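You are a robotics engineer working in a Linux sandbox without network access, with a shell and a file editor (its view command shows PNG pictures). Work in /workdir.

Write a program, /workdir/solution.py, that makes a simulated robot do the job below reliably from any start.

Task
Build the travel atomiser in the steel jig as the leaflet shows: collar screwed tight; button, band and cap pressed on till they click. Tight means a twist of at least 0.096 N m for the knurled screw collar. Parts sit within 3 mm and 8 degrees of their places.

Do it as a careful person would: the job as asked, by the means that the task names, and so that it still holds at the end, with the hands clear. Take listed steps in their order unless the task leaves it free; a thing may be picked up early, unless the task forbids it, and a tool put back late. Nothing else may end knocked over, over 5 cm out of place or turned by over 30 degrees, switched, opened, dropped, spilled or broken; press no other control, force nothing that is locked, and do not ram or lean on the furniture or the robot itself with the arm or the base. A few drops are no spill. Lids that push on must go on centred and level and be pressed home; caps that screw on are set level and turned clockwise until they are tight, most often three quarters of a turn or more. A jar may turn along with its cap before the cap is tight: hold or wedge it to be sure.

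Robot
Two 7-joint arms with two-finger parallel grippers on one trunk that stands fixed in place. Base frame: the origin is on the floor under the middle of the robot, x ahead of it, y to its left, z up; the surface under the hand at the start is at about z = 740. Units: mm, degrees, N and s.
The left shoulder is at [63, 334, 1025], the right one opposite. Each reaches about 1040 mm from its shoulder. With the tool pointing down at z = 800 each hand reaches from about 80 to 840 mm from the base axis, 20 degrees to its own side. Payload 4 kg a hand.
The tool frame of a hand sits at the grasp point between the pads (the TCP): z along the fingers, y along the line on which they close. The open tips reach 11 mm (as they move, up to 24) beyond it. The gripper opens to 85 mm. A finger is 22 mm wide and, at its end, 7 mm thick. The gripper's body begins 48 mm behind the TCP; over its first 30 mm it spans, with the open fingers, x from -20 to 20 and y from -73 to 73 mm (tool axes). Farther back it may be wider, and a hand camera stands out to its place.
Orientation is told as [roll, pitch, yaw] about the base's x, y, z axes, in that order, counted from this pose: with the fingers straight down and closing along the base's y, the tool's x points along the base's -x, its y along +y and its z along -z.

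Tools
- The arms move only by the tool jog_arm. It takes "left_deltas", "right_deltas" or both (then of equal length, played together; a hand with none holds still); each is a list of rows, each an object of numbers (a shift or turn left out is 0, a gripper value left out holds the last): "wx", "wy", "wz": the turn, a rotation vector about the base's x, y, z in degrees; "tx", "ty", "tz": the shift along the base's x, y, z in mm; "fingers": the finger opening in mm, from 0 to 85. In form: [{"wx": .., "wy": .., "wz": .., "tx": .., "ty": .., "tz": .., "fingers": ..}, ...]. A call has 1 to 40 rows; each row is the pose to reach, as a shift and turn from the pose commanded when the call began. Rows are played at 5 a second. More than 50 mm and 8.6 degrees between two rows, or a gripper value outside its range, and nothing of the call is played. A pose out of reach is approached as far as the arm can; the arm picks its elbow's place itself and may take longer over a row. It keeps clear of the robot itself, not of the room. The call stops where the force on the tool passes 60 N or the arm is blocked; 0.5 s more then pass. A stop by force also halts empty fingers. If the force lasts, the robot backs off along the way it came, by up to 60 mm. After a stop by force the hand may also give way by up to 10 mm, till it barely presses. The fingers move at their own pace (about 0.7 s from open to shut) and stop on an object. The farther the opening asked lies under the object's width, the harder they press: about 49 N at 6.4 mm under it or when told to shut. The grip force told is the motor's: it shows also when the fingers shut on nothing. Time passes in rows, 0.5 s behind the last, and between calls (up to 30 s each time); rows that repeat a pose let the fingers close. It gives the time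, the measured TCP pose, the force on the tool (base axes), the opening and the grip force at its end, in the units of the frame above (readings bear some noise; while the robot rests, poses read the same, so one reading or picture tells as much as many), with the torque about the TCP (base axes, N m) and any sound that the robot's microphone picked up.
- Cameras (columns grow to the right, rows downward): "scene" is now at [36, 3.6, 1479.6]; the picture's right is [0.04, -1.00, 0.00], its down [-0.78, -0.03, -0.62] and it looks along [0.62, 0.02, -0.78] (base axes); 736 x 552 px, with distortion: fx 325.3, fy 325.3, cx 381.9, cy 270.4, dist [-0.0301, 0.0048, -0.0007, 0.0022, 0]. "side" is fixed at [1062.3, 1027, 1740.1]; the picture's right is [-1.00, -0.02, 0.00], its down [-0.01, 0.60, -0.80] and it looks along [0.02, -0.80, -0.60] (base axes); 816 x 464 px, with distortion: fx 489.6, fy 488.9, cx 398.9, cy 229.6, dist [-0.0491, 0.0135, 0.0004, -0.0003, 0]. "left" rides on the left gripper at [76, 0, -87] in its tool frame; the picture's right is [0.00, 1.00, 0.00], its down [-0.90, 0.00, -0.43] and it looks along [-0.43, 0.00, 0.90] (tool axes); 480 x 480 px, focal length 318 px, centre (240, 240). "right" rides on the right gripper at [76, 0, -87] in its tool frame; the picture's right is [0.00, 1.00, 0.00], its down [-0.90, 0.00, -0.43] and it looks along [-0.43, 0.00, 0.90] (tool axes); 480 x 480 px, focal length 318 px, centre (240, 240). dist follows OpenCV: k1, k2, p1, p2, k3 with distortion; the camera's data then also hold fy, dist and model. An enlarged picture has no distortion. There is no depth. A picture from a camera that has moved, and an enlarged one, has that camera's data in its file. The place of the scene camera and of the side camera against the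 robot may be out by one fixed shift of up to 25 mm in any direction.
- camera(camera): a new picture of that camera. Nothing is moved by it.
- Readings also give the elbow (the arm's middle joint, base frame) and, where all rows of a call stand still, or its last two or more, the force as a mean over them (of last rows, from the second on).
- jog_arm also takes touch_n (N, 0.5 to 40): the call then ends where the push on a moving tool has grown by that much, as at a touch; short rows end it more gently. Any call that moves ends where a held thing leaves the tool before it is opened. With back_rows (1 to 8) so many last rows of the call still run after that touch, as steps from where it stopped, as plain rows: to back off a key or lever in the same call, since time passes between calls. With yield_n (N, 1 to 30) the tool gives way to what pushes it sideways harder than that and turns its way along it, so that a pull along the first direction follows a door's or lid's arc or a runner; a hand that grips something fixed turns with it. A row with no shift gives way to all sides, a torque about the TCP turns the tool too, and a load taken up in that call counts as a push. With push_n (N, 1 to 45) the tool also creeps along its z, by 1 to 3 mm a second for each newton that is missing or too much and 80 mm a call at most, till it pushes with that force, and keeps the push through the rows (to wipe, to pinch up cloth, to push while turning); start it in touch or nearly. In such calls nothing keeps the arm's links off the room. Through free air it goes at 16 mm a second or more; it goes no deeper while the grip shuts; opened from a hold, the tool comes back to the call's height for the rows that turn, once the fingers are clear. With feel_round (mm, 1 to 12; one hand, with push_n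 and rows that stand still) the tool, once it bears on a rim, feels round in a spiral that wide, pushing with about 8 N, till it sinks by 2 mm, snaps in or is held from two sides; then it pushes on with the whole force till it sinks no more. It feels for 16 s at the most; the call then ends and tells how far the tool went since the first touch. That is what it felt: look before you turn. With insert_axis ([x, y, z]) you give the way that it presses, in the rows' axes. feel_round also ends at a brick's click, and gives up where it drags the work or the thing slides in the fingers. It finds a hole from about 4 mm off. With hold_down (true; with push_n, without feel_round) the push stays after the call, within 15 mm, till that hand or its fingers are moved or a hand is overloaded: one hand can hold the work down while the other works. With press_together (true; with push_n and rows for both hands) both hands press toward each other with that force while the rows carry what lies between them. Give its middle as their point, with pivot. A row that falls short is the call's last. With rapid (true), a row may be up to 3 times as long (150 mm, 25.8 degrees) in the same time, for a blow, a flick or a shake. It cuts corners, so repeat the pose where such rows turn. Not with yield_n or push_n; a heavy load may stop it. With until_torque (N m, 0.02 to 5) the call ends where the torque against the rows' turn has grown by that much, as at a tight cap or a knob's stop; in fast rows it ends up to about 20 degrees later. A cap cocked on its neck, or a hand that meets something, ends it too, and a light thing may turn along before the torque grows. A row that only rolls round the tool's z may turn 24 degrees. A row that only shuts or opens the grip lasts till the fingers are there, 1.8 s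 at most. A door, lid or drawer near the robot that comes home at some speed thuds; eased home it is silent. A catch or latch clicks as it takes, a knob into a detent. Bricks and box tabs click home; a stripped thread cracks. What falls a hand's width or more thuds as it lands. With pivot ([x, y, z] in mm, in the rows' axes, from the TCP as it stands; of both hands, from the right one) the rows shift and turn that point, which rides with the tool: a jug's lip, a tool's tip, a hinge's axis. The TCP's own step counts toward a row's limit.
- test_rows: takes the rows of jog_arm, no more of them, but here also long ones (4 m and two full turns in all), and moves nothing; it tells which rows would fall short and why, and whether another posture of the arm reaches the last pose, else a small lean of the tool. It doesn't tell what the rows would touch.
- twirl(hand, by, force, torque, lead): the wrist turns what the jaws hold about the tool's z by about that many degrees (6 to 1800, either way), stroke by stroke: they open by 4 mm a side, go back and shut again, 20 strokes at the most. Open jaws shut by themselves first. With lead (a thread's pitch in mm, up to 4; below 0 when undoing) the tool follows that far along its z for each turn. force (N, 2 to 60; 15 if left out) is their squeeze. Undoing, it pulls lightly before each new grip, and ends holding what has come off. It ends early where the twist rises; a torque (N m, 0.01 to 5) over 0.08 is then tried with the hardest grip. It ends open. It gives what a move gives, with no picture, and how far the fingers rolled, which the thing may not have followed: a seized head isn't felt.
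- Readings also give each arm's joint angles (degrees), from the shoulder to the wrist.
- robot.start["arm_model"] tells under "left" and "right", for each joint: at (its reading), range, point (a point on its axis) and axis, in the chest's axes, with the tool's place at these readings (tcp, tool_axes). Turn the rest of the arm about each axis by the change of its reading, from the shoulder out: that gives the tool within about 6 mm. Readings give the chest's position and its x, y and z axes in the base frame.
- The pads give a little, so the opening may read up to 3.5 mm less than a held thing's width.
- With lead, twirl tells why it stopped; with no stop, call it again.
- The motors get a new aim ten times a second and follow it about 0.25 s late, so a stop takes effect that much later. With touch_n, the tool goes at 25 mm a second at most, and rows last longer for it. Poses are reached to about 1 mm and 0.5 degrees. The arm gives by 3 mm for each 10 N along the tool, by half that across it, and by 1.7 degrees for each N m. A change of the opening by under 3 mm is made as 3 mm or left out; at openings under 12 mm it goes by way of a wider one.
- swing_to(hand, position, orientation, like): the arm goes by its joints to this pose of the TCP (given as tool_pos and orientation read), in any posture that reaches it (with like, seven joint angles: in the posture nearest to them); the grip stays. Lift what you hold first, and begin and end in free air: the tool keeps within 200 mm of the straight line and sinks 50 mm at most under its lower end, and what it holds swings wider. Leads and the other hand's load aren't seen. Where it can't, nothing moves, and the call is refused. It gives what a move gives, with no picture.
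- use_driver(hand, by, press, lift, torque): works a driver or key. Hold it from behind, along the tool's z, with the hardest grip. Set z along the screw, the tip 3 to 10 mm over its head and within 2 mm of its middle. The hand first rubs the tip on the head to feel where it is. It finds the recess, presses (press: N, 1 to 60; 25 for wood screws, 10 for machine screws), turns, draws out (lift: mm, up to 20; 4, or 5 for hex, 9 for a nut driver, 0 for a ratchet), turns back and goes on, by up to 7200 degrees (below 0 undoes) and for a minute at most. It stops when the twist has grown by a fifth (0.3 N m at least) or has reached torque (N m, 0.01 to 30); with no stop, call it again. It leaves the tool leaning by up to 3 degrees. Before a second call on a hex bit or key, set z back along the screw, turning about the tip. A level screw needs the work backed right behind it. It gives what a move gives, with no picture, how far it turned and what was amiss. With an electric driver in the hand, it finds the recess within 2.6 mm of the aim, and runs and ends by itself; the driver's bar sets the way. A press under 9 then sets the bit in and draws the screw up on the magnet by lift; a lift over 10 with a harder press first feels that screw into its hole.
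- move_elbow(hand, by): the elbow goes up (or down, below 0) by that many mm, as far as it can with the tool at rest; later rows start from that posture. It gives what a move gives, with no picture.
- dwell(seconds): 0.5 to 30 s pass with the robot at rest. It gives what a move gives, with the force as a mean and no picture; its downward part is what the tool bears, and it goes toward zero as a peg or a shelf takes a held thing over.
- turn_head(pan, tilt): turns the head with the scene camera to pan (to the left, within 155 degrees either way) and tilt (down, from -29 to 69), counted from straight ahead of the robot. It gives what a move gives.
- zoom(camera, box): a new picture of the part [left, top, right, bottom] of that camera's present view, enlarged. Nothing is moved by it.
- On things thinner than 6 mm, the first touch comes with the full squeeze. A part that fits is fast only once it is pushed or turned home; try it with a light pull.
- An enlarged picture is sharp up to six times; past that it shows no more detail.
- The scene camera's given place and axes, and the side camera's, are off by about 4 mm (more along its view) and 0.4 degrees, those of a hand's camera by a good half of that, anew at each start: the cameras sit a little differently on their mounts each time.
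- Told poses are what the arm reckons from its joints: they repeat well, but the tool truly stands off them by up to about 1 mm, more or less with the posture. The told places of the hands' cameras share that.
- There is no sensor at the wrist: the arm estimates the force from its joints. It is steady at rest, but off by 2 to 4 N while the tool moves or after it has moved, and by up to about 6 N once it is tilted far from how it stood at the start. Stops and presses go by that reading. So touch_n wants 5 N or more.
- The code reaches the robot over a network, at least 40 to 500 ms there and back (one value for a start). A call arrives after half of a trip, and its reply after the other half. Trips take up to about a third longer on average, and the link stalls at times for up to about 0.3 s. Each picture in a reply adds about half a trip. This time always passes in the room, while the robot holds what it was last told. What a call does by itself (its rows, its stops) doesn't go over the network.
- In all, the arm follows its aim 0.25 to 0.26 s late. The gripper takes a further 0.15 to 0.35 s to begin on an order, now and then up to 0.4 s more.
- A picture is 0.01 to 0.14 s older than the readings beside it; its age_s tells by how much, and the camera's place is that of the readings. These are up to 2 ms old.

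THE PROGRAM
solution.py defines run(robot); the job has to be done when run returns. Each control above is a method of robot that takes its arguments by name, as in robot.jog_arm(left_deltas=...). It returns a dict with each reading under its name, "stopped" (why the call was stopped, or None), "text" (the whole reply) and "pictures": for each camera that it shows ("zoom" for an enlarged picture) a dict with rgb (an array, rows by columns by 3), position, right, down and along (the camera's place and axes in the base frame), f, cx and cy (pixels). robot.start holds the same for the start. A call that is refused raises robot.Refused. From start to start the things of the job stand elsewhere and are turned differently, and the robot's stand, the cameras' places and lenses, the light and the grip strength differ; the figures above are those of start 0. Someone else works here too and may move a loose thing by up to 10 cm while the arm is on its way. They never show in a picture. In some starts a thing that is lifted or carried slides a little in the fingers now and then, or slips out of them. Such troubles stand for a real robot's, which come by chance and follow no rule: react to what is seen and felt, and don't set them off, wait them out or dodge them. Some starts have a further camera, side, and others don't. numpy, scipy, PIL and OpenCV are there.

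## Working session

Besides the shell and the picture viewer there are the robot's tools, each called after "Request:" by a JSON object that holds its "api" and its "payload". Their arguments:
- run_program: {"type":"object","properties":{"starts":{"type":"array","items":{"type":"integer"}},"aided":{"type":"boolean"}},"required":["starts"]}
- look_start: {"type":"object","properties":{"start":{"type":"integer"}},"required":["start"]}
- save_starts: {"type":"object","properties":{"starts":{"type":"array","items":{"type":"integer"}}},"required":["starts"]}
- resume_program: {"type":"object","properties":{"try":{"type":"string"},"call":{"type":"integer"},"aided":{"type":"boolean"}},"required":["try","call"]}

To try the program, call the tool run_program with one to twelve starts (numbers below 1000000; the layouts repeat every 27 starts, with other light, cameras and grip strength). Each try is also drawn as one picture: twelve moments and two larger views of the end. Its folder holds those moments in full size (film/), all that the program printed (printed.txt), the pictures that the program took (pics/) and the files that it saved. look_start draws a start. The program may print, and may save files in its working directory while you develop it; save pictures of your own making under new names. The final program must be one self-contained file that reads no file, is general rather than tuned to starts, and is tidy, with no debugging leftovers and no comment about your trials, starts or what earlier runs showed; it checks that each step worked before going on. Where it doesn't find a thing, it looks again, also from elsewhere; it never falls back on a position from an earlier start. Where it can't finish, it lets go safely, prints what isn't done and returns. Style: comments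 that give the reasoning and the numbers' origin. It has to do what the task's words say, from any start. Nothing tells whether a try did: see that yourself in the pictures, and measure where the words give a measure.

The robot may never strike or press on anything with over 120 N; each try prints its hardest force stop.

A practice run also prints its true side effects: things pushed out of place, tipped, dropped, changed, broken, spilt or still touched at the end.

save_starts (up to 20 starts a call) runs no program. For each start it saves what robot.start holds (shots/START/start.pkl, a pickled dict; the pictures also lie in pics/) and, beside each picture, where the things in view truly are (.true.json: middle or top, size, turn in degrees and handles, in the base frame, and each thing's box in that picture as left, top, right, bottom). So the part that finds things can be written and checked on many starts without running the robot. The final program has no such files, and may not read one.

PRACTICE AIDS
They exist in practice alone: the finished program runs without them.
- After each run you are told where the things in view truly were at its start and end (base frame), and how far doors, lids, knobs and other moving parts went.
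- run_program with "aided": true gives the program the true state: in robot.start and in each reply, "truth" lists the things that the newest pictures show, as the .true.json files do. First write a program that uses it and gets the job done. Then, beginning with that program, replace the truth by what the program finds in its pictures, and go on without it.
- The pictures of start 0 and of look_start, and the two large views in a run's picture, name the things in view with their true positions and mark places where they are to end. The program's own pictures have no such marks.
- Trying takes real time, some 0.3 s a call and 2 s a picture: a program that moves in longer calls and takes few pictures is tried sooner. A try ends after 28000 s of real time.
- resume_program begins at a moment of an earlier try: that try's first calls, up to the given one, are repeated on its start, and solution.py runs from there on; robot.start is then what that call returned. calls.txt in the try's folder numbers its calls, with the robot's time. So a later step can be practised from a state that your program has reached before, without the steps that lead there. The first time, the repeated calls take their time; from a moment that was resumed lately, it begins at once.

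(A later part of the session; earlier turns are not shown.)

```bash
cd /workdir && cat src/g_job.py
```

```text
# ---------------------------------------------------------------------------------------------
# The job
# ---------------------------------------------------------------------------------------------

HIGH = 1130.0       # a TCP this high is over the leaflet, whatever the hand holds
TOUCH = 8.0         # N; twice what the force reading is off by on the move
MOST_PUSH = 45.0    # N; the most that a click takes
GENTLE_PUSH = 25.0  # N; for a part that merely sticks on its way down
TIGHT = 0.15        # N m; half as much again as is asked, for the reading's error
EMPTY = 0.5         # mm; empty jaws read the opening asked to 0.2 mm, and the soft seal adds 0.8 or more
PATIENCE = 10       # mishaps with one part before the job is given up


class Job:
    def __init__(self, robot):
        self.robot = robot
        self.arms = [Arm(robot, side) for side in ("left", "right")]
        self.bench = None
        self.done = []      # the parts that are home, and were seen to be
        self.surveys = 0
        # What a step can fail with. numpy raises ValueError where a picture or a plan leaves nothing to choose from.
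        self.failures = (Trouble, robot.Refused, ValueError)

    @property
    def clicks(self):
        return sum(arm.clicks for arm in self.arms)

    # ----- Getting about -----

    def withdraw(self, arm, goal):
        """Goes straight up and then, by the joints, to a pose high over the table."""
        up = shift(max(HIGH - arm.aim[2, 3], 0) * Z) @ arm.aim
        if arm.posture(up)[2] > 105:    # the wrist would reach its end, unless the tool rights itself
            up = turned(up, swing(up[:3, 2], -Z), up[:3, 3])
        if not arm.play(arm.within_reach(line(arm.aim, up, 150))) and arm.pose[2, 3] < HIGH - 60:
            raise Trouble(f"the {arm.side} arm cannot rise")
        arm.swing_to(goal)

    def follow_route(self, arm, goal, fingers):
        for path in routes(self.bench, arm, goal):
            if arm.can_follow(path):
                if not arm.play(path + [goal], fingers):
                    raise Trouble(f"the {arm.side} arm was stopped on its way")
                arm.keep_elbow_up()
                return True
        return False

    def park(self, arm):
        goal = frame(turn(140 * arm.sign * Z) @ DOWN, (430, 560 * arm.sign, HIGH + 20))
        if norm(arm.pose[:3, 3] - goal[:3, 3]) > 20 and not (self.bench and self.follow_route(arm, goal, None)):
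            self.withdraw(arm, goal)

    def travel(self, arm, goal, fingers=None):
        """Takes one hand to a pose in free air, with the other out of its way. The fingers
        close to the given opening as it sets out, but open to it only once it is there."""
        self.park(self.other(arm))
        narrower = fingers if fingers is not None and fingers < arm.opening else None
        if not self.follow_route(arm, goal, narrower):
            log("   no route", arm.side, arm.joints, arm.posture(arm.aim)[2:], arm.posture(goal)[2:])  #D
            self.withdraw(arm, arm.within_reach([shift(max(HIGH - goal[2, 3], 0) * Z) @ goal], REACH - 30)[0])
            if not self.follow_route(arm, goal, narrower):
                raise Trouble(f"the {arm.side} arm finds no way to where it is needed")
        arm.move_exactly(goal, fingers=fingers)

    def feel_to(self, arm, goal, touch=TOUCH):
        """Goes slowly to the goal until something is in the way, and returns how far short it fell."""
        way = unit(goal[:3, 3] - arm.aim[:3, 3])
        arm.move(goal, 25, touch_n=touch)
        return (goal[:3, 3] - arm.pose[:3, 3]) @ way

    def other(self, arm):
        return self.arms[self.arms[0] is arm]

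    def nearest_arm(self, point):
        return min(self.arms, key=lambda arm: norm(point - arm.shoulder))

    # ----- Finding things -----

    def get_bearings(self):
        """Finds the board and the leaflet from high above, and the cameras' true places on the hands."""
        views, pads = [], {}
        for x, y, azimuth in ((600, 170, 0), (520, 230, 25), (660, 150, -25)):
            for arm in self.arms:
                side = np.array([1, arm.sign, 1])
                self.withdraw(arm, looking(side * (x, y, 1250), side * (640, 170, TABLE), azimuth * arm.sign))
                arm.set_fingers(WIDE_OPEN)
                views.append(look(arm))
                if arm not in pads and (seen := find_pads(look(arm, with_hand=True))):
                    pads[arm] = seen
            board, board_support = find_board(views)
            leaflet, leaflet_support = find_leaflet(board, views)
            log("bearings", board_support, leaflet_support, len(pads), board[:3, 3], heading(board))  #D
            # In a pair of pictures the true board gets 900 mm of support and more, the leaflet 450.
            if len(pads) == 2 and board_support > 300 * len(views) and leaflet_support > 120 * len(views):
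                break
        else:
            raise Trouble("the board with the jig and the leaflet were not found")
        self.bench = Bench(board, leaflet)
        views += self.tour()
        self.bench.board = calibrate(board, views, list(pads.values()))
        self.bench.leaflet, _ = find_leaflet(self.bench.board, views)
        log("board", self.bench.board[:3, 3], heading(self.bench.board), [a.mount[:3, 3] for a in self.arms])  #D
        find_parts(self.bench, views)
        show_parts(self.bench, views)  #D

    def tour(self):
        """Pictures of each half of the board, and of the table round it, from three sides.
        Each further tour looks from other sides, and every third one farther out."""
        views, out = [], 150 + 40 * (self.surveys % 3)
        for arm in self.arms:
            half = arm.sign * np.sign(self.bench.board[1, 1])
            points = place(self.bench.board, grid([-160, -35, 90], half * (out + np.array([-150, 0, 150])), [0]))
            for azimuth in np.array([100, 0, -100]) * arm.sign + 50 * self.surveys:
                if (tool := viewpoint(self.bench, arm, points, Z + 0.36 * spin(azimuth)[:3, 0], 200 + out)) is not None:
                    self.travel(arm, tool, WIDE_OPEN)
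                    views.append(look(arm))
        self.surveys += 1
        return views

    def survey(self):
        """Looks the whole bench over again, since something is not where it was thought to be."""
        bench, views = self.bench, self.tour()
        board, share, _ = fit(BOARD, bench.board, views, [3, 3, 0, 0, 0, 1], (3.0, 2.0, 1.0, 0.6))
        log("survey: board", share, board[:3, 3] - bench.board[:3, 3])  #D
        if share < 0.3:
            board = fit(BOARD, find_board(views)[0], views, [3, 3, 3, 0, 0, 1], (3.0, 2.0, 1.0, 0.6)).pose
        bench.board = board
        bench.leaflet, _ = find_leaflet(board, views)
        find_parts(bench, views)
        show_parts(bench, views)  #D

    def close_views(self, arm, part, pose):
        """Two enlarged pictures of a part from opposite sides; of one that lies, toward its two ends.
        Where the given hand cannot get there, the other one looks."""
        middle, axis, hull = place(pose, part.solid.middle), pose[:3, 2], place(pose, part.sketch.hull)
        level = unit(axis * [1, 1, 0] if abs(axis[2]) < 0.8 else np.cross(Z, middle - arm.shoulder))
        views = []
        for side in sorted((level, -level), key=lambda side: -side @ (arm.pose @ HAND_CAMERA)[:3, 3]):
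            for arm in (arm, self.other(arm)):
                if (tool := viewpoint(self.bench, arm, hull, Z + 0.7 * side, 190, part)) is not None:
                    self.travel(arm, tool, WIDE_OPEN)
                    views.append(look(arm, middle, max(part.solid.radius + 15, 42)))
                    break
        if not views:
            raise Trouble(f"the {part.name} lies out of reach")
        return views

    def examine(self, arm, part):
        """Makes sure of a part from close by: that it is there, exactly where, and which way up."""
        bench, pose = self.bench, self.bench.pose_of(part)
        views = self.close_views(arm, part, pose)
        near = np.arange(-15, 16, 2.5)
        if part in bench.built:     # it may have slid down, or stuck, anywhere along its guide
            heights = np.arange(part.seat - 6, part.seat + part.slide + 12, 1.5) - bench.built[part][2, 3]
            guesses, steps = [pose], grid([-2, 0, 2], [-2, 0, 2], heights, [0], [0], [0])
        else:
            guesses = [pose] if part.either_way_up else [pose, pose @ part.upside_down]
            steps = grid(near, near, near, [0], [0], [0])
        bench.forget(part)
        others, doubt = bench.things(), [3, 3, 3, 6, 6, 6]
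        apart = [view.besides(bench.stack()) for view in views]
        views = views if bench.on_guide(part, pose[None])[0] else apart     # a part in its place shares edges

        def worth(seen):
            return bench.credit(part, seen, views) + 0.04 * (seen is fits[0])

        fits = [best_fit(part, guess, steps, views, doubt, others=others) for guess in guesses]
        if max(map(worth, fits)) < SURE:
            fits += [fit(part.solid, guess, apart, doubt, others=others) for level in (True, False)
                     for guess in search(bench, part, [place(pose, part.solid.middle)], apart, level)]
        seen = max(fits, key=worth)
        credit = worth(seen)
        bench.note(part, seen.pose)
        log("   examine %.2f of" % seen.share, 100 * np.array([f.share for f in fits[:4]]).round(2), "moved", place(seen.pose, part.solid.middle) - place(pose, part.solid.middle), "tilt %.1f" % angle(seen.pose[:3, 2], Z), off(part, seen.pose), *(["IN", bench.built[part][:3, 3] - part.seat * Z, "%.1f" % wrap(heading(bench.built[part]), 90)] if part in bench.built else []))  #D
        keep("examine_" + part.name, views, [(part.solid, seen.pose)])  #D
        # Other edges can bear out up to half of a part that is missing. The glass shows faintly.
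        if credit < (FAINT if part is VIAL and part in bench.loose else 0.55):
            bench.forget(part)
            bench.mistaken.append((part, pose))
            raise Trouble(f"the {part.name} is not where it was expected")
        for other, at in bench.loose.items():
            if other is not part and views[0].shows(place(at, other.solid.middle)):
                seen = fit(other.solid, at, views, [2, 2, 2, 3, 3, 3], others=bench.things(but=other))
                if seen.share > PLAIN and seen.in_sight > 150:
                    bench.loose[other] = seen.pose

    def measure_stack(self, arm, upto):
        """Measures the jig and the parts in it up to the given one, from where the hand is now,
        so that what the arm is off by in this posture drops out."""
        bench = self.bench
        view = look(arm, place(bench.jig, (bench.stack_top + JIG.top) / 2 * Z), 70)
        held = [(arm.part.solid, arm.pose @ arm.part_pose)] if arm.part else []
        others = [(part.solid, at) for part, at in bench.loose.items()] + held
        seen = fit_about(Group(bench.stack(), view.eye), np.eye(4), [view], [2, 2, 0.3, 0, 0, 1.5], others=others)
        log("   jig %.2f %.0f" % seen[1:], (seen.pose @ bench.jig - bench.jig)[:3, 3], "%.1f" % heading(seen.pose))  #D
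        if seen.in_sight > 100:
            if seen.share < 0.35:
                raise Trouble("the jig is not where it was")
            bench.board = seen.pose @ bench.board
        for part in list(bench.built)[:PARTS.index(upto) + 1] if upto else []:
            # A part has 0.7 mm and 2.5 degrees of play on its guide.
            expected = bench.jig @ bench.built[part]
            guide = bench.guide_of(part)[1]
            expected[:2, 3] = (expected[:2, 3] + guide[:2, 3]) / 2
            wide = fit(part.solid, expected, [view], [0.6, 0.6, 0, 0, 0, 2.0], (1.0, 0.7, 0.5, 0.4), others=bench.fixtures(but=part) + held)  #D
            log("      wide %.2f %.0f" % wide[1:], (inv(bench.jig) @ wide.pose)[:2, 3])  #D
            if part is upto is VIAL:    # the faint glass neck leaves the seal only half a mm of play
                view = look(arm, place(expected, part.solid.top * Z), 24)
            seen = fit(part.solid, expected, [view], [0.6, 0.6, 0, 0, 0, 2.0], (1.0, 0.7, 0.5, 0.4),
                       others=bench.fixtures(but=part) + held)
            bench.built[part] = inv(bench.jig) @ (seen.pose if seen.share > 0.35 else expected)
            log("      %s %.2f %.0f" % (part.name, *seen[1:]), bench.built[part][:3, 3] - part.seat * Z, "%.1f" % wrap(heading(bench.built[part]), 90))  #D
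        keep("stack", [view], bench.fixtures())  #D

    def measure_held(self, arm):
        """Measures how the part sits in the fingers. It can shift along the pads, most likely the
        way that it hung when lifted, and turn about the line between them, but hardly in any other way."""
        part, tool = arm.part, arm.pose
        if arm.width < arm.opening + EMPTY:
            arm.part = None
            raise Trouble(f"the {part.name} is no longer between the fingers")
        middle = place(tool @ arm.part_pose, part.solid.middle)
        view = look(arm, middle, max(part.solid.radius + 10, 28), with_hand=True)
        squashed = np.diag([1, min(arm.width / part.width, 1) if part is SEAL else 1, 1, 1])
        lifted = arm.origin @ inv(arm.part_pose)
        down = -way_out(lifted) @ lifted[:3, :3]
        axes = np.stack([np.cross(Y, down), Y, down], 1)
        creep, creep_doubt = ([0], 0.3) if part is SEAL else (np.arange(-10, 31, 2), 2.5)      # rubber clings
        slides = grid(np.arange(-8, 9, 2), [0], creep, [0], np.arange(-40, 41, 5), [0])
        slides = slides[under_pads(part, inv(nudged(arm.part_pose, slides, part.solid.middle, axes)))[1].any(1)]
        seen = best_fit(part, tool @ squashed @ arm.part_pose, slides, [view], [1, 0.3, creep_doubt, 1, 5, 1],
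                        tool[:3, :3] @ axes, self.bench.fixtures(but=part))
        pose = inv(tool @ squashed) @ seen.pose
        pose = frame(Rotation.from_matrix(pose[:3, :3]).as_matrix(), pose[:3, 3])
        log("   held %.2f %.0f" % seen[1:], place(pose, part.solid.middle) - place(arm.part_pose, part.solid.middle), turn_between(arm.part_pose, pose), "w", arm.width, off(part, tool @ pose))  #D
        keep("held_" + part.name, [view], [(part.solid, seen.pose)])  #D
        if seen.share > 0.3 and under_pads(part, inv(pose))[1].any():
            arm.part_pose = pose

    # ----- Moving parts -----

    def take(self, part, plan):
        arm, bench = plan.arm, self.bench
        tool = plan.start @ plan.grasp
        lift = shift(lift_for(part) * way_out(tool))
        bench.tried.append(tool)
        self.travel(arm, lift @ tool, plan.width + 2 * PLAY)
        view = look(arm, place(plan.start, part.solid.middle), max(part.solid.radius + 15, 42))
        seen = fit_about(part.solid, plan.start, [view], [1, 1, 0.4, 0.7, 0.7, 1.5], slacks=(1.0, 0.7, 0.5, 0.4),
                         others=bench.things(but=part))
        log("   hover %.2f %.0f" % seen[1:], place(seen.pose, part.solid.middle) - place(plan.start, part.solid.middle))  #D
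< truncated lines 254-284 >
...he way."""
        tool = shift(min(arm.part.slide / 2, 3) * Z) @ pose @ inv(arm.part_pose)
        things = self.bench.things(but=arm.part)
        return np.isfinite(reach_costs(self.bench, arm, tool[None], hand_balls(arm.width), lift, things)[0])

    def set_down(self, arm, width, goal):
        """Sets the held part down at a pose, by touch, and lets go of it."""
        part, tool = arm.part, goal @ inv(arm.part_pose)
        lift = shift(lift_for(part) * way_out(tool))
        self.travel(arm, lift @ tool)
        self.measure_held(arm)
        if self.fits_there(arm, goal, lift_for(part)):
            tool = goal @ inv(arm.part_pose)
        arm.move_exactly(lift @ tool)
        self.feel_to(arm, shift(-2 * way_out(tool)) @ tool)
        log("   set down", arm.force)  #D
        self.bench.note(part, arm.pose @ arm.part_pose)
        self.let_go(arm, width, lift)

    def move_aside(self, part, plan):
        show_plan(part, plan, "aside")  #D
        self.take(part, plan)
        self.set_down(plan.arm, plan.width, plan.goal)

    def make_room(self, part):
        """Gets a part out of a corner, or moves away another that keeps the hands from it."""
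        bench = self.bench
        if np.isfinite((plan := plan_out_of_corner(bench, self.arms, part)).cost):
            return self.move_aside(part, plan)
        away = {other: norm((at - bench.loose[part])[:3, 3]) for other, at in bench.loose.items() if other is not part}
        for other in sorted(away, key=away.get)[:3]:
            at = bench.loose.pop(other)
            helps = any(np.isfinite(plan(bench, self.arms, part).cost) for plan in (plan_into_jig, plan_out_of_corner))
            bench.loose[other] = at
            if helps:
                self.examine(self.nearest_arm(at[:3, 3]), other)
                if np.isfinite((plan := plan_aside(bench, self.arms, other)).cost):
                    return self.move_aside(other, plan)
        bench.mistaken.append((part, bench.loose.pop(part)))    # perhaps it is not there at all
        raise Trouble(f"there is no way to take hold of the {part.name}")

    def bring(self, part, detours):
        """Takes a loose part into the jig. If it lies too badly for that, it is set down better
        instead, but less readily with each such detour."""
        plan = plan_into_jig(self.bench, self.arms, part)
        show_plan(part, plan, "jig")  #D
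        if plan.cost > HANDLING + 1.5:
            aside = plan_aside(self.bench, self.arms, part)
            if aside.cost + 2 * detours < plan.cost:
                return self.move_aside(part, aside)
        if not np.isfinite(plan.cost):
            return self.make_room(part)
        self.take(part, plan)
        self.set_in(part, plan)

    def set_in(self, part, plan):
        """Lowers the held part onto its guide. Where it catches, it tries a little to each side."""
        arm, bench = plan.arm, self.bench
        above = shift(headroom(bench, part) * Z)
        self.travel(arm, lookout(bench, arm, shift(10 * Z) @ above @ plan.goal @ inv(arm.part_pose)))
        self.measure_stack(arm, part.guide)
        self.measure_held(arm)
        goal = bench.resting_pose(part, plan.goal)
        # The parts stand loosely in each other. Once this one is on, it draws them back to the jig's axis.
        centring = shift((bench.jig[:3, 3] - goal[:3, 3]) * [1, 1, 0])
        entry = shift(max(part.slide - 2.5, 3) * Z)
        if not self.fits_there(arm, centring @ goal, headroom(bench, part)):
            raise Trouble(f"the {part.name} has shifted too far in the fingers")
        arm.move_exactly(above @ goal @ inv(arm.part_pose))
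        log("   above off", (arm.pose @ arm.part_pose - goal)[:2, 3], "centring", centring[:2, 3])  #D
        unloaded = arm.force
        bench.put_in(part, goal)    # should it slip now, it will most likely fall in
        for x, y, yaw in NUDGES:
            tool = goal @ shift((x, y, 0)) @ spin(yaw * part.solid.square) @ inv(arm.part_pose)
            if x or y:
                arm.move_exactly(shift((arm.pose[2, 3] + 4 - tool[2, 3]) * Z) @ tool, 25)
            lowest = shift(-1.5 * Z) @ centring @ tool
            arm.play(line(arm.aim, entry @ tool, 25) + line(entry @ tool, lowest, 25), touch_n=TOUCH)
            short = arm.pose[2, 3] - tool[2, 3]
            log("   in short %.1f" % short, (x, y, yaw), (arm.pose @ arm.part_pose - goal)[:2, 3], arm.force, "w", arm.width, off(part))  #D
            if part is PUMP and 5 < short < PUMP_TUBE - 1:      # its tube is in the seal, and can drag there
                self.bear_down(arm, centring @ tool, GENTLE_PUSH, unloaded)
                short = arm.pose[2, 3] - tool[2, 3]
                arm.ease_off()
            if short > 0.7 * part.slide:
                self.measure_held(arm)
                short = (arm.pose @ arm.part_pose)[2, 3] - goal[2, 3]
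            # From far enough in, a part finds its own way or can be pushed. The soft seal would work
            # loose in the fingers with further tries; it is left where it stops, and looked at.
            if short <= (1 if part is SEAL else 0.7) * part.slide:
                bench.put_in(part, centring @ goal)
                return self.let_go(arm, plan.width, shift(lift_in_jig(bench, part) * Z))
        arm.move(above @ goal @ inv(arm.part_pose), 25)
        bench.forget(part)
        raise Trouble(f"the {part.name} does not go in; it stops {short:.0f} mm short")

    # ----- Making parts fast -----

    def bear_down(self, arm, lowest, most, unloaded):
        """Pushes down toward a tool pose until something clicks, or the push is the given force.

        The arm gives about 1 mm to a newton along the push, and skews sideways as it does,
        which would tip the parts. So the push grows in steps, and each step takes out the skew.
        """
        clicks, tips = arm.clicks, tip(arm.width) * Z
        while arm.clicks == clicks and arm.pose[2, 3] > lowest[2, 3] + 1 and (force := arm.force - unloaded)[2] < most:
            skew = place(lowest, tips) - place(arm.pose, tips)
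            log("      press", force, "z %.1f" % (arm.pose[2, 3] - lowest[2, 3]), skew[:2], (arm.aim - arm.pose)[:3, 3])  #D
            step = shift([*np.clip(skew[:2] + force[:2] / 10, -1.5, 1.5), -3]) @ arm.aim
            if not arm.play([step, step]):
                break

    def press_home(self, part, most, by_wall):
        """Presses a part down until it clicks, with the given force at most."""
        bench, plan = self.bench, plan_press(self.bench, self.arms, part, by_wall)
        show_plan(part, plan, "press")  #D
        if not np.isfinite(plan.cost):
            raise Trouble(f"no hand can press on the {part.name}")
        arm, lift = plan.arm, shift(press_lift(bench, part, by_wall) * Z)
        self.travel(arm, lift @ bench.upright(part) @ plan.grasp, max(plan.width, 30))      # open, to see past them
        self.measure_stack(arm, part)
        tool = bench.upright(part) @ plan.grasp
        arm.set_fingers(plan.width)
        arm.move_exactly(lift @ tool)
        unloaded = arm.force
        short = self.feel_to(arm, tool)
        if short < (2.5 if by_wall else 4):
            if by_wall:
                arm.set_fingers(0)
            # The aim lies 5 mm beyond the seat, as the parts and the pads give under the push.
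            self.bear_down(arm, shift((part.seat - bench.built[part][2, 3] - 5) * Z) @ tool, most, unloaded)
            log("   pressed short %.1f" % short, arm.force - unloaded, arm.clicks, off(part))  #D
            arm.ease_off()
        self.let_go(arm, part.width if by_wall else 1.25 * plan.width, lift)    # a tip may have slid off a ring

    def screw_tight(self):
        """Turns the collar clockwise, stroke by stroke, until it takes the twist asked for.

        The tool turns about the collar's axis, not its own, as it may have to lean. The light
        grip slips before the thread can strip. A twist fades as soon as the hand rests, so it is
        not taken from the readings but tried with a short twirl, which feels it on the move.
        """
        bench, plan = self.bench, plan_stroke(self.bench, self.arms)
        show_plan(COLLAR, plan, "screw")  #D
        if not np.isfinite(plan.cost):
            raise Trouble("no hand can turn the collar")
        arm, lift, shut, tight = plan.arm, shift(lift_for(COLLAR) * Z), plan.width - 2.5, False

        def tool(degrees, height):
            return bench.jig @ shift([*bench.built[COLLAR][:2, 3], height]) @ plan.start @ spin(-degrees) @ plan.grasp

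        def arc(first, last, height, sinking=0.0):
            shares = np.linspace(0, 1, int(abs(last - first) / 8) + 2)
            return [tool(first + s * (last - first), height - s * sinking) for s in (*shares, 1)]

        height = np.clip(bench.built[COLLAR][2, 3], COLLAR.seat, COLLAR.seat + COLLAR.proud)
        self.travel(arm, lift @ tool(0, height), plan.width + 2 * PLAY)
        self.measure_stack(arm, COLLAR)
        if self.feel_to(arm, tool(0, height)) > 2.5:
            arm.move(lift @ tool(0, height), 60)
            raise Trouble("the fingers met something on their way to the collar")
        for _ in range(15):     # the thread has three turns, or 11 strokes
            sinking = min(THREAD_PITCH * STROKE / 360, height - COLLAR.seat)
            rows = [tool(0, height - 1), *arc(0, STROKE, height - 1, sinking)]
            turned_well = arm.play(rows, shut) and arm.width > shut + 0.3
            log("      stroke w %.1f" % arm.width, off(COLLAR))  #D
            height -= sinking
            arm.set_fingers(plan.width + 2 * PLAY)
            if not turned_well:
                break
            arm.play(arc(STROKE, STROKE / 2, height))
            if height < COLLAR.seat + 0.1 and (tight := arm.resists(TIGHT)):
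                # The twist has taken the parts to the end of their play; turn them back to its middle.
                arm.move_exactly(tool(STROKE / 2, height))
                arm.set_fingers(shut)
                arm.move(tool(STROKE / 2 - 5, height), 20)
                break
            arm.play(line(arm.aim, tool(STROKE / 2, height), 100) + arc(STROKE / 2, 0, height), plan.width + 2 * PLAY)
        bench.built[COLLAR][2, 3] = height
        self.let_go(arm, plan.width, lift)
        return tight

    # ----- The whole -----

    def advance(self, part, so_far):
        """Looks at a part and does the next thing that it needs. Returns whether it needs nothing more."""
        bench = self.bench
        if bench.pose_of(part) is None:
            bench.mistaken = [wrong for wrong in bench.mistaken if wrong[0] is not part]    # perhaps too hastily
            raise Trouble(f"the {part.name} was not found")
        at = bench.pose_of(part)[:3, 3]
        if part in bench.built:
            arm = min(self.arms, key=lambda arm: norm(arm.pose[:3, 3] - at))
        else:
            arm = plan_into_jig(bench, self.arms, part).arm or self.nearest_arm(at)
        self.examine(arm, part)

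        if part in bench.built:
            # The pictures give a height to 1.5 mm, so only the click or the twist tells that a part is fast.
            high, margin = bench.built[part][2, 3] - part.seat, 3 if so_far.presses else 2
            fast = so_far.tight if part is COLLAR else self.clicks > so_far.clicks or not part.proud
            stuck = high > part.proud + margin
            if fast and abs(high) < margin:
                bench.built[part] = shift(-high * Z) @ inv(bench.jig) @ bench.upright(part)
                return True
            if high > -3 and so_far.presses < (1 if stuck else 3):
                so_far.presses += 1
                if part is COLLAR and not stuck:
                    so_far.tight = self.screw_tight()
                else:
                    # The finger tips find too little room on top of the pump, the collar and the sleeve. A
                    # button that cocks under them stays straight between the pads, which hold only about 20 N.
                    by_wall = part in (PUMP, COLLAR, SLEEVE) or (part is BUTTON and so_far.presses == 2)
                    self.press_home(part, MOST_PUSH if part.proud and not stuck else GENTLE_PUSH, by_wall)
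                return False
            bench.loose[part] = bench.jig @ bench.built.pop(part)   # it has to come out again

        so_far.clicks, so_far.presses, so_far.tight = self.clicks, 0, False
        so_far.handlings += 1
        self.bring(part, so_far.handlings - 1)
        return False

    def fit_part(self, part):
        """Brings one part home, whatever happens to it on the way."""
        so_far = SimpleNamespace(clicks=self.clicks, presses=0, tight=False, handlings=0)
        mishaps, upset = 0, False
        for _ in range(3 * PATIENCE):
            log("==", part.name, mishaps, clock(self))  #D
            try:
                if upset:
                    self.put_back()
                    if part not in self.bench.built:
                        self.survey()
                upset = False
                if self.advance(part, so_far):
                    return
            except self.failures as trouble:
                print(f"At the {part.name}: {trouble}.")
                if isinstance(trouble, ValueError): log(traceback.format_exc())  #D
                mishaps, upset = mishaps + 1, True
                if mishaps == PATIENCE:
                    break
        raise Trouble(f"the {part.name} could not be fitted")

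    def put_back(self):
        """Whatever a hand still holds goes back to where it came from."""
        for arm in self.arms:
            if arm.part:
                self.bench.forget(arm.part)
                self.set_down(arm, arm.width + 3, arm.origin)

    def clear_away(self):
        """Lets go of everything and takes the hands out of the way, as far as that can be done."""
        for step in (self.put_back, *(partial(self.park, arm) for arm in self.arms)):
            try:
                step()
            except self.failures as trouble:
                print(f"While clearing away: {trouble}.")

    def work(self):
        if not resume(self):  #D
            self.get_bearings()  #D
        # self.get_bearings()  #F
        for part in PARTS[len(self.done):]:
            self.fit_part(part)
            self.done.append(part)


# Shifts (mm) and turns (degrees) to try where a part catches. The lead-ins are 1.2 mm wide or more.
NUDGES = [(0, 0, 0), (1.2, 0, 0), (-1.2, 0, 0), (0, 1.2, 2.5), (0, -1.2, -2.5),
          (1.6, 1.6, 0), (-1.6, -1.6, 0), (-1.6, 1.6, -2.5), (1.6, -1.6, 2.5)]


def run(robot):
    job = Job(robot)
    try:
        job.work()
    except job.failures as trouble:
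        print(f"Stopped: {trouble}.")
    job.clear_away()
    missing = [part.name for part in PARTS if part not in job.done]
    print(f"Not done: {', '.join(missing)}." if missing else "The atomiser is built.")
```

```bash
cd /workdir && cat src/e_bench.py; cat dev/ed.py dev/sm.sh dev/lg.sh
```

```text
# ---------------------------------------------------------------------------------------------
# Finding the board, the leaflet and the parts
# ---------------------------------------------------------------------------------------------

TABLE = 740.0       # as told; the pictures have the last word


def scan(shape, poses, centres, shifts, views, slack, keep):
    """The best of the given poses round each centre, each under its best shift, and their support."""
    found, scores = [], []
    for centre in centres:
        drawn = shift(centre) @ poses
        score = sweep(shape, drawn, shifts, [view for view in views if view.shows(centre)], slack)
        best = np.argsort(-score.max(1))[:keep]
        found.append(shift(shifts[score[best].argmax(1)]) @ drawn[best])
        scores.append(score[best].max(1))
    order = np.argsort(-np.concatenate(scores))
    return np.concatenate(found)[order], np.concatenate(scores)[order]


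def find_board(views):
    """The board's pose, from the jig's square and the board's outline round it."""
    centres = grid(np.arange(360, 961, 80), np.arange(-400, 401, 80), [TABLE + BOARD_THICK])
    shifts = grid(np.arange(-40, 40, 5), np.arange(-40, 40, 5), [0])
    jigs, _ = scan(JIG_SKETCH, spin(np.arange(0, 90, 6)), centres, shifts, views, 5.0, keep=1)
    jigs, _ = climb(JIG_SKETCH, jigs[:4], views, [3, 3, 3, 0, 0, 2], (5.0, 4.0))
    boards = (jigs[:, None] @ spin([0, 90, 180, 270]) @ inv(JIG_ON_BOARD)).reshape(-1, 4, 4)
    boards, scores = climb(BOARD, boards, views, [3, 3, 3, 0, 0, 1.5], (7.0, 5.0))
    return boards[0], scores[0]


def find_pads(view):
    """Sets the camera's place on its hand by the open pads, and returns their edges if they show."""
    shifts = grid(np.arange(-7, 7.1, 1.0), np.arange(-7, 7.1, 1.0), np.arange(-10, 10.1, 1.5))
    tried = view.tool @ shift(shifts)
    best = tried[support(PADS, tried, [view], 1.2).argmax()]
    pads, share, _ = fit(PADS, best, [view], [5, 5, 5, 0, 0, 0], (0.8, 0.5, 0.3))
    if share < 0.7:
        return None
    seen = Sighting(view, PADS, pads, 0.3)
    view.arm.mount = inv(view.told) @ view.tool @ inv(pads) @ view.pose
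    return seen


def calibrate(board, views, pads):
    """Finds how each hand camera really sits on its mount, and returns the board's true pose.

    The board is first fitted in every picture alone. The mounts and the one board pose that
    explain all these edges, and those of the pads, are then solved for.
    """
    seen = []
    for view in views:
        alone, _ = climb(BOARD, board[None], [view], [2, 2, 2, 0.3, 0.3, 0.4], (5.0, 3.0, 1.5))
        alone, share, _ = fit(BOARD, alone[0], [view], [9, 9, 9, 1, 1, 1])
        if share > 0.4:
            seen.append(Sighting(view, BOARD, alone, 0.5))
    level = frame(turn(heading(board) * Z), (*board[:2, 3], TABLE + BOARD_THICK))

    def misses(x):
        for sighting, mount in zip(pads, x[6:].reshape(-1, 6)):
            sighting.view.arm.mount = frame(turn(mount[3:]), mount[:3])
        return np.concatenate([sighting.misses(nudged(level, x[:6], np.zeros(3))) for sighting in seen]
                              + [sighting.misses(sighting.view.tool) for sighting in pads])

    # A picture's edges share the arm's own error, about 0.4 mm, and count as four readings.
    # The pads' edges are free of it.
    weights = np.concatenate([4 * s.lengths * s.strengths / (s.lengths @ s.strengths) / error ** 2
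                              for group, error in ((seen, 0.4), (pads, 0.05)) for s in group])
    doubt = np.array([50, 50, 4, 0.05, 0.05, 5] + [3, 3, 5, 0.3, 0.3, 0.3] * len(pads))
    x = np.zeros(len(doubt))
    for slack in (20, 5, 2, 2):
        x = least_misses(misses, weights, doubt, x, slack)
    misses(x)
    return nudged(level, x[:6], np.zeros(3))


def find_leaflet(board, views):
    """The leaflet's pose: it stands on the table, near a long side of the board and facing it."""
    views = [view.besides([(BOARD, board)], margin=10) for view in views]
    x, y, yaw, side = grid(np.arange(-280, -109, 8), np.arange(-200, 201, 10), np.arange(-24, 25, 2), [0, 180]).T
    tried = board @ spin(side) @ frame(turn(np.outer(yaw, Z)), np.stack([x, y, np.full_like(x, -BOARD_THICK)], 1))
    scores = in_batches(partial(support, LEAFLET, views=views, slack=8.0), tried, 1000)
    poses, scores = climb(LEAFLET, tried[np.argsort(-scores)[:20]], views, [5, 6, 0, 0, 0, 1], (8.0, 5.0, 3.0, 2.0))
    return poses[0], scores[0]


class Bench:
    """Where everything is, as far as it has been seen."""

    def __init__(self, board, leaflet):
        self.board, self.leaflet = board, leaflet
        self.loose = {}     # the poses of the parts that lie about
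        self.built = {}     # those of the parts in the jig, in the jig's frame
        self.mistaken = []  # parts and poses that a close look did not bear out
        self.tried = []     # the tool poses in which parts were taken

    @property
    def jig(self):
        return self.board @ JIG_ON_BOARD

    @property
    def stack_top(self):
        """The height of the unfinished atomiser over the jig's foot."""
        return max([JIG.top] + [at[2, 3] + part.solid.top for part, at in self.built.items()])

    def pose_of(self, part):
        return self.jig @ self.built[part] if part in self.built else self.loose.get(part)

    def upright(self, part):
        """The pose of a part in the jig, without the tilt that its play allows."""
        return self.jig @ shift(self.built[part][:3, 3]) @ spin(heading(self.built[part]) * part.solid.square)

    def forget(self, part):
        self.loose.pop(part, None)
        self.built.pop(part, None)

    def put_in(self, part, pose):
        """Records a part as in the jig, by that one of its like poses which is turned least there."""
        alike = inv(self.jig) @ pose @ part.twins
        self.built[part] = alike[np.trace(alike, axis1=1, axis2=2).argmax()]

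    def on_guide(self, part, poses):
        """In which poses the part that is due sits upright on its guide, be it home there or not."""
        if PARTS.index(part) != len(self.built) - (part in self.built):
            return np.zeros(len(poses), bool)
        at, (guide, guide_pose) = inv(self.jig) @ poses, self.guide_of(part)
        upright = abs(at[:, 2, 2]) if part.either_way_up else at[:, 2, 2]
        middle = place(at, part.solid.middle[None])[:, 0]
        foot = middle[:, 2] - part.solid.middle[2]
        rim = place(inv(self.jig) @ guide_pose, guide.top * Z)[2]
        on_axis = (upright > np.cos(np.radians(8))) & (norm(middle[:, :2], axis=1) < 5)
        return on_axis & (part.seat - 8 < foot) & (foot < rim - 1.2)

    def note(self, part, pose):
        """Records where a part is."""
        self.forget(part)
        if self.on_guide(part, pose[None])[0]:
            self.put_in(part, pose)
        elif part in POSTS and norm((pose - self.in_post(part))[:3, 3]) < 4 and angle(pose[:3, 2], Z) < 10:
            self.loose[part] = shift((*pose[:2, 3], self.in_post(part)[2, 3])) @ spin(heading(pose))
        else:
            self.loose[part] = pose

    def in_post(self, part):
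        _, at, height = POSTS[part]
        return self.board @ at @ shift(height * Z)

    def guide_of(self, part):
        """The solid that the part must be centred on, and its pose."""
        return (part.guide.solid, self.jig @ self.built[part.guide]) if part.guide else (JIG, self.jig)

    def resting_pose(self, part, like):
        """The part on its guide and not yet pressed or screwed home, turned as nearly `like` a pose as fits."""
        at = self.guide_of(part)[1]
        yaw = heading(like) + (wrap(heading(at) - heading(like), 90) if part.solid.square else 0)
        return frame(turn(yaw * Z), (*at[:2, 3], self.jig[2, 3] + part.seat + part.proud))

    def stack(self, but=None):
        """The jig and what is built. That is taken to stand on the jig's axis, since it has play,
        and yields to the hand within it."""
        return [(JIG, self.jig)] + [(part.solid, self.jig @ shift(at[2, 3] * Z))
                                    for part, at in self.built.items() if part is not but]

    def fixtures(self, but=None):
        return self.stack(but) + [(post, self.board @ at) for post, at, _ in POSTS.values()]

    def things(self, but=None):
        return self.fixtures(but) + [(part.solid, at) for part, at in self.loose.items() if part is not but]

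    def ground(self, points):
        """The height of the table, the board or the jig under each point."""
        on_board = (abs(place(inv(self.board), points)[..., :2]) < BOARD_HALF).all(-1)
        on_jig = (abs(place(inv(self.jig), points)[..., :2]) < JIG.half).all(-1)
        return self.board[2, 3] + BOARD_THICK * (on_board - 1.0) + JIG.top * on_jig

    def to_leaflet(self, points):
        q = place(inv(self.leaflet), points)
        return np.maximum((q - LEAFLET_FOOT) @ LEAFLET_OUT,
                          box_distance(q, (-LEAFLET_DEEP, -LEAFLET_HALF, -50), (0, LEAFLET_HALF, LEAFLET_HIGH)))

    def clearance(self, points, things, radii=0.0):
        """The gap between balls and the table, board, leaflet or given things; exact up to 40 mm."""
        q = place(inv(self.board), points)
        gap = np.min([q[..., 2] + BOARD_THICK, box_distance(q, (*-BOARD_HALF, -50), (*BOARD_HALF, 0)),
                      self.to_leaflet(points)], 0)
        for solid, at in things:
            offset = points - place(at, solid.middle)
            near = np.einsum("...i,...i", offset, offset) < (solid.radius + radii + 40) ** 2
            gap[near] = np.minimum(gap[near], solid.distance(place(inv(at), points[near])))
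        return gap - radii

    def unrest(self, part, poses):
        """How far each pose floats over what could bear it, or is sunk into it."""
        gap = self.clearance(place(poses, part.sketch.hull), self.fixtures(but=part)).min(-1)
        return abs(gap) * ~self.on_guide(part, poses)

    def credit(self, part, seen, views):
        """What speaks for a fit: its share of edges, less up to 0.3 where the part would float or be
        sunk into something. Nothing does where the part's colour is lacking."""
        amiss = np.clip((self.unrest(part, seen.pose[None])[0] - 2.5) / 20, 0, 0.3)
        return has_its_colour(part, seen.pose, views) * (seen.share - amiss)

    def busy_places(self, views, known, colour):
        """Places on the ground, 40 mm apart, round which the pictures show edges of no known thing."""
        points = place(self.board, grid(np.arange(-315, 320, 10), np.arange(-475, 480, 10), [0]))
        points[:, 2] = self.ground(points) + 12
        bodies = [place(at, solid.hull) for solid, at in known]
        bodies.append(place(self.leaflet, np.vstack([LEAFLET.points, LEAFLET.points * [1, 1, 0]])))
        rims = [place(self.board, CORNERS * [*BOARD_HALF, 0] - down * Z) for down in (0, BOARD_THICK)]
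        busy, seen = np.zeros((2, len(points)))
        for view in views:
            unknown = view.free.astype(np.uint8)
            covers = [cv2.convexHull(view.pixel(body).astype(np.int32)) for body in bodies]
            for cover in covers:
                cv2.fillConvexPoly(unknown, cover, 0)
            shown = unknown[view.whole(view.pixel(points))]
            cv2.polylines(unknown, covers + [view.pixel(rim).astype(np.int32) for rim in rims], True, 0, 6)
            # The length of edge in a window of 36 mm, in window widths: even the button gives more than 1.
            window = int(36 * view.scale(self.board[:3, 3])) | 1
            edge = cv2.blur((view.edges.max(0) / 100) ** 2 * unknown * view.near(colour), (window, window)) * window
            busy += shown * np.minimum(edge[view.whole(view.pixel(points))], 0.6)
            seen += shown
        busy = (busy / np.maximum(seen, 2) > 0.4) & (self.to_leaflet(points) > 3)
        cells = np.unique(np.floor(points[busy, :2] / 40), axis=0)
        return np.c_[(cells + 0.5) * 40, np.zeros(len(cells))]


@cache
def attitudes(part, level):
    """Poses of a part on the ground at the origin: the level ones, or all, about 14 degrees apart."""
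    shape = part.sketch
    axes = np.vstack([[Z, -Z], turn(np.outer(np.arange(0, 360, 8), Z)) @ X]) if level else sphere(200)
    if part.either_way_up:
        axes = axes[axes @ [1e-3, 1e-4, 1] > 0]
    poses = []
    for axis in axes:
        side = unit(np.cross(Z, axis)) if abs(axis[2]) < 1 else Y
        rolls = np.arange(0, 90, 9 if level else 15) if shape.square and axis[2] != 0 else [0]
        poses += list(frame(np.stack([np.cross(side, axis), side, axis], 1)) @ spin(rolls))
    poses = np.array(poses)
    middles, lowest = place(poses, shape.middle[None])[:, 0], place(poses, shape.hull)[..., 2].min(1)
    return shift(-np.c_[middles[:, :2], lowest]) @ poses


def overlap(part, pose, other, other_pose):
    def pokes(a, A, b, B):
        return b.solid.encloses(place(inv(B) @ A, np.vstack([a.sketch.hull, a.solid.middle]))).any()

    return pokes(part, pose, other, other_pose) or pokes(other, other_pose, part, pose)


def search(bench, part, places, views, level):
    """Some distinct poses round the given places in which the part may rest."""
    around = grid([-40, 0, 40], [-40, 0, 40], [0])
    centres = [p * [1, 1, 0] + z * Z for p in places for z in np.unique(bench.ground(p + around))]
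    if len(bench.built) >= PARTS.index(part) and any(norm((p - bench.jig[:3, 3])[:2]) < 30 for p in places):
        centres += [place(bench.jig, z * Z) for z in np.arange(part.seat, bench.stack_top + 3, 4)]   # stuck half way
    if not centres:
        return []
    shifts = grid(np.arange(-20, 20, 3), np.arange(-20, 20, 3), [0])
    poses, _ = scan(part.sketch, attitudes(part, level), np.array(centres), shifts, views, 3.0, keep=3)
    poses = poses[bench.unrest(part, poses) < 6][:24]
    if not len(poses):
        return []

    def floating(poses):
        return 15 * np.maximum(bench.unrest(part, poses) - 1.5, 0) ** 2

    distinct = []
    for pose in climb(part.sketch, poses, views, [1.5, 1.5, 1.5, 4, 4, 4], (3.0, 2.0, 1.2), penalty=floating)[0]:
        if sum(overlap(part, pose, part, other) for other in distinct) < 2:
            distinct.append(pose)
    return distinct[:8]


def has_its_colour(part, pose, views):
    """Whether the part's colour fills its outline, in a third of the pictures at least."""
    points = place(pose, 0.7 * part.sketch.hull + 0.3 * part.solid.middle)
    filled = [view.near(part.solid.colour, 0)[view.whole(view.pixel(points))].mean()
              for view in views if view.shows(points).any()]
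    return bool(filled) and np.percentile(filled, 67) > 0.6


def share_out(options):
    """Gives each part one of its (share, pose) options, or none, so that no two are in one place.
    One good match counts for more than two poor ones."""
    drafts = [(0.0, {})]
    for part in sorted(options, key=lambda part: -max([share for share, _ in options[part]], default=0)):
        choices = []
        for share, pose in sorted(options[part], key=lambda option: -option[0]):
            if share > FAINT and not any(overlap(part, pose, part, better) for _, better in choices):
                choices.append((share, pose))
        drafts += [(worth + (share - FAINT) ** 2, {**chosen, part: (share, pose)})
                   for worth, chosen in drafts for share, pose in choices
                   if not any(overlap(part, pose, other, at) for other, (_, at) in chosen.items())]
        drafts = sorted(drafts, key=lambda draft: -draft[0])[:50]
    return drafts[0][1]


# A part's true pose has 0.55 to 1 of its edges borne out. A chance match seldom has over 0.6, and
# the part itself in a wrong pose up to 0.75.
FAINT, PLAIN, SURE = 0.42, 0.64, 0.8


def find_parts(bench, views):
    """Finds the parts that are not in the jig. First come the places where they were or belong,
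    then level poses all over the bench, and last, for those that are or come into doubt, all poses."""
    def ruled_out(part, pose):
        middle = place(pose, part.solid.middle)
        return any(part is wrong and norm(middle - place(at, part.solid.middle)) < 6 for wrong, at in bench.mistaken)

    def rated(part, poses, bonus=0.0):
        fits = [fit(part.solid, pose, views, [3, 3, 3, 6, 6, 6], others=bench.fixtures()) for pose in poses]
        return [(bench.credit(part, seen, views) + bonus, seen.pose) for seen in fits if not ruled_out(part, seen.pose)]

    views = [view.besides(bench.stack()) for view in views]
    options, searched = {}, set()
    for part in PARTS[len(bench.built):]:
        expected = [bench.loose[part]] if part in bench.loose else []
        if part in POSTS:
            expected.append(bench.in_post(part))
        options[part] = rated(part, expected, bonus=0.1)
    for level in (True, False, False):
        plain = {part: pose for part, (share, pose) in share_out(options).items() if share > PLAIN}
        known = bench.fixtures() + [(part.solid, pose) for part, pose in plain.items()]
        busy = cache(partial(bench.busy_places, views, known))
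        for part in options:
            if part not in plain and (part, level) not in searched:
                searched.add((part, level))
                places = [*busy(part.solid.colour), *place(bench.jig, grid([-40, 0, 40], [-40, 0, 40], [0]))]
                options[part] += rated(part, search(bench, part, places, views, level))
    bench.loose = {part: pose for part, (_, pose) in share_out(options).items()}
    return options  #D
def sub(f,a,b,n=1):
    f='/workdir/src/'+{'a':'a_geometry','b':'b_things','c':'c_arm','d':'d_views','e':'e_bench','f':'f_plan','g':'g_job'}[f]+'.py' if len(f)==1 else f
    s=open(f).read(); assert a in s,(f,a); open(f,'w').write(s.replace(a,b,n))
def between(f,a,b,new):
    f='/workdir/src/'+{'a':'a_geometry','b':'b_things','c':'c_arm','d':'d_views','e':'e_bench','f':'f_plan','g':'g_job'}[f]+'.py' if len(f)==1 else f
    s=open(f).read(); i=s.index(a); j=s.index(b,i) if b else len(s); open(f,'w').write(s[:i]+new+s[j:])
#!/bin/bash
# sm.sh run: one compact summary for each start
for d in /workdir/runs/$1_start*; do
 echo "--- $(basename $d) $(grep '^end' $d/log.txt) | sunk $(grep -c 'elbow sunk' $d/log.txt) wouldhit $(grep -c 'would hit' $d/log.txt) noroute $(grep -c 'no route' $d/log.txt) | $(grep '^==' $d/log.txt | awk '{print $2}' | uniq -c | awk '{printf "%s%s ", substr($2,1,3), $1}')"
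 grep "leant\|blocked\|Traceback\|Error\|thud\|crack" $d/log.txt | cut -c1-170 | tr -s ' ' | head -${2:-6}
done
#!/bin/bash
# lg.sh run start [from-regex] [lines]
f=$(ls -d /workdir/runs/$1_start$2)/log.txt
grep -v "camera off" $f | sed -E "s/.hardest press of base[^N]*N.(, )?//" | sed -E "s/\"(left|right) joints allow[^\"]*\"(, )?//; s/np.float64\(([^)]*)\)/\1/g; s/\(.{4,5} hand\): the force on the tool changed.*/touch/" | grep -v "jog_arm \[\]" | grep -v "swing_to \[\]" | sed -n "/${3:-.}/,\$p" | head -${4:-400} | cut -c1-${5:-150} | tr -s ' '
```

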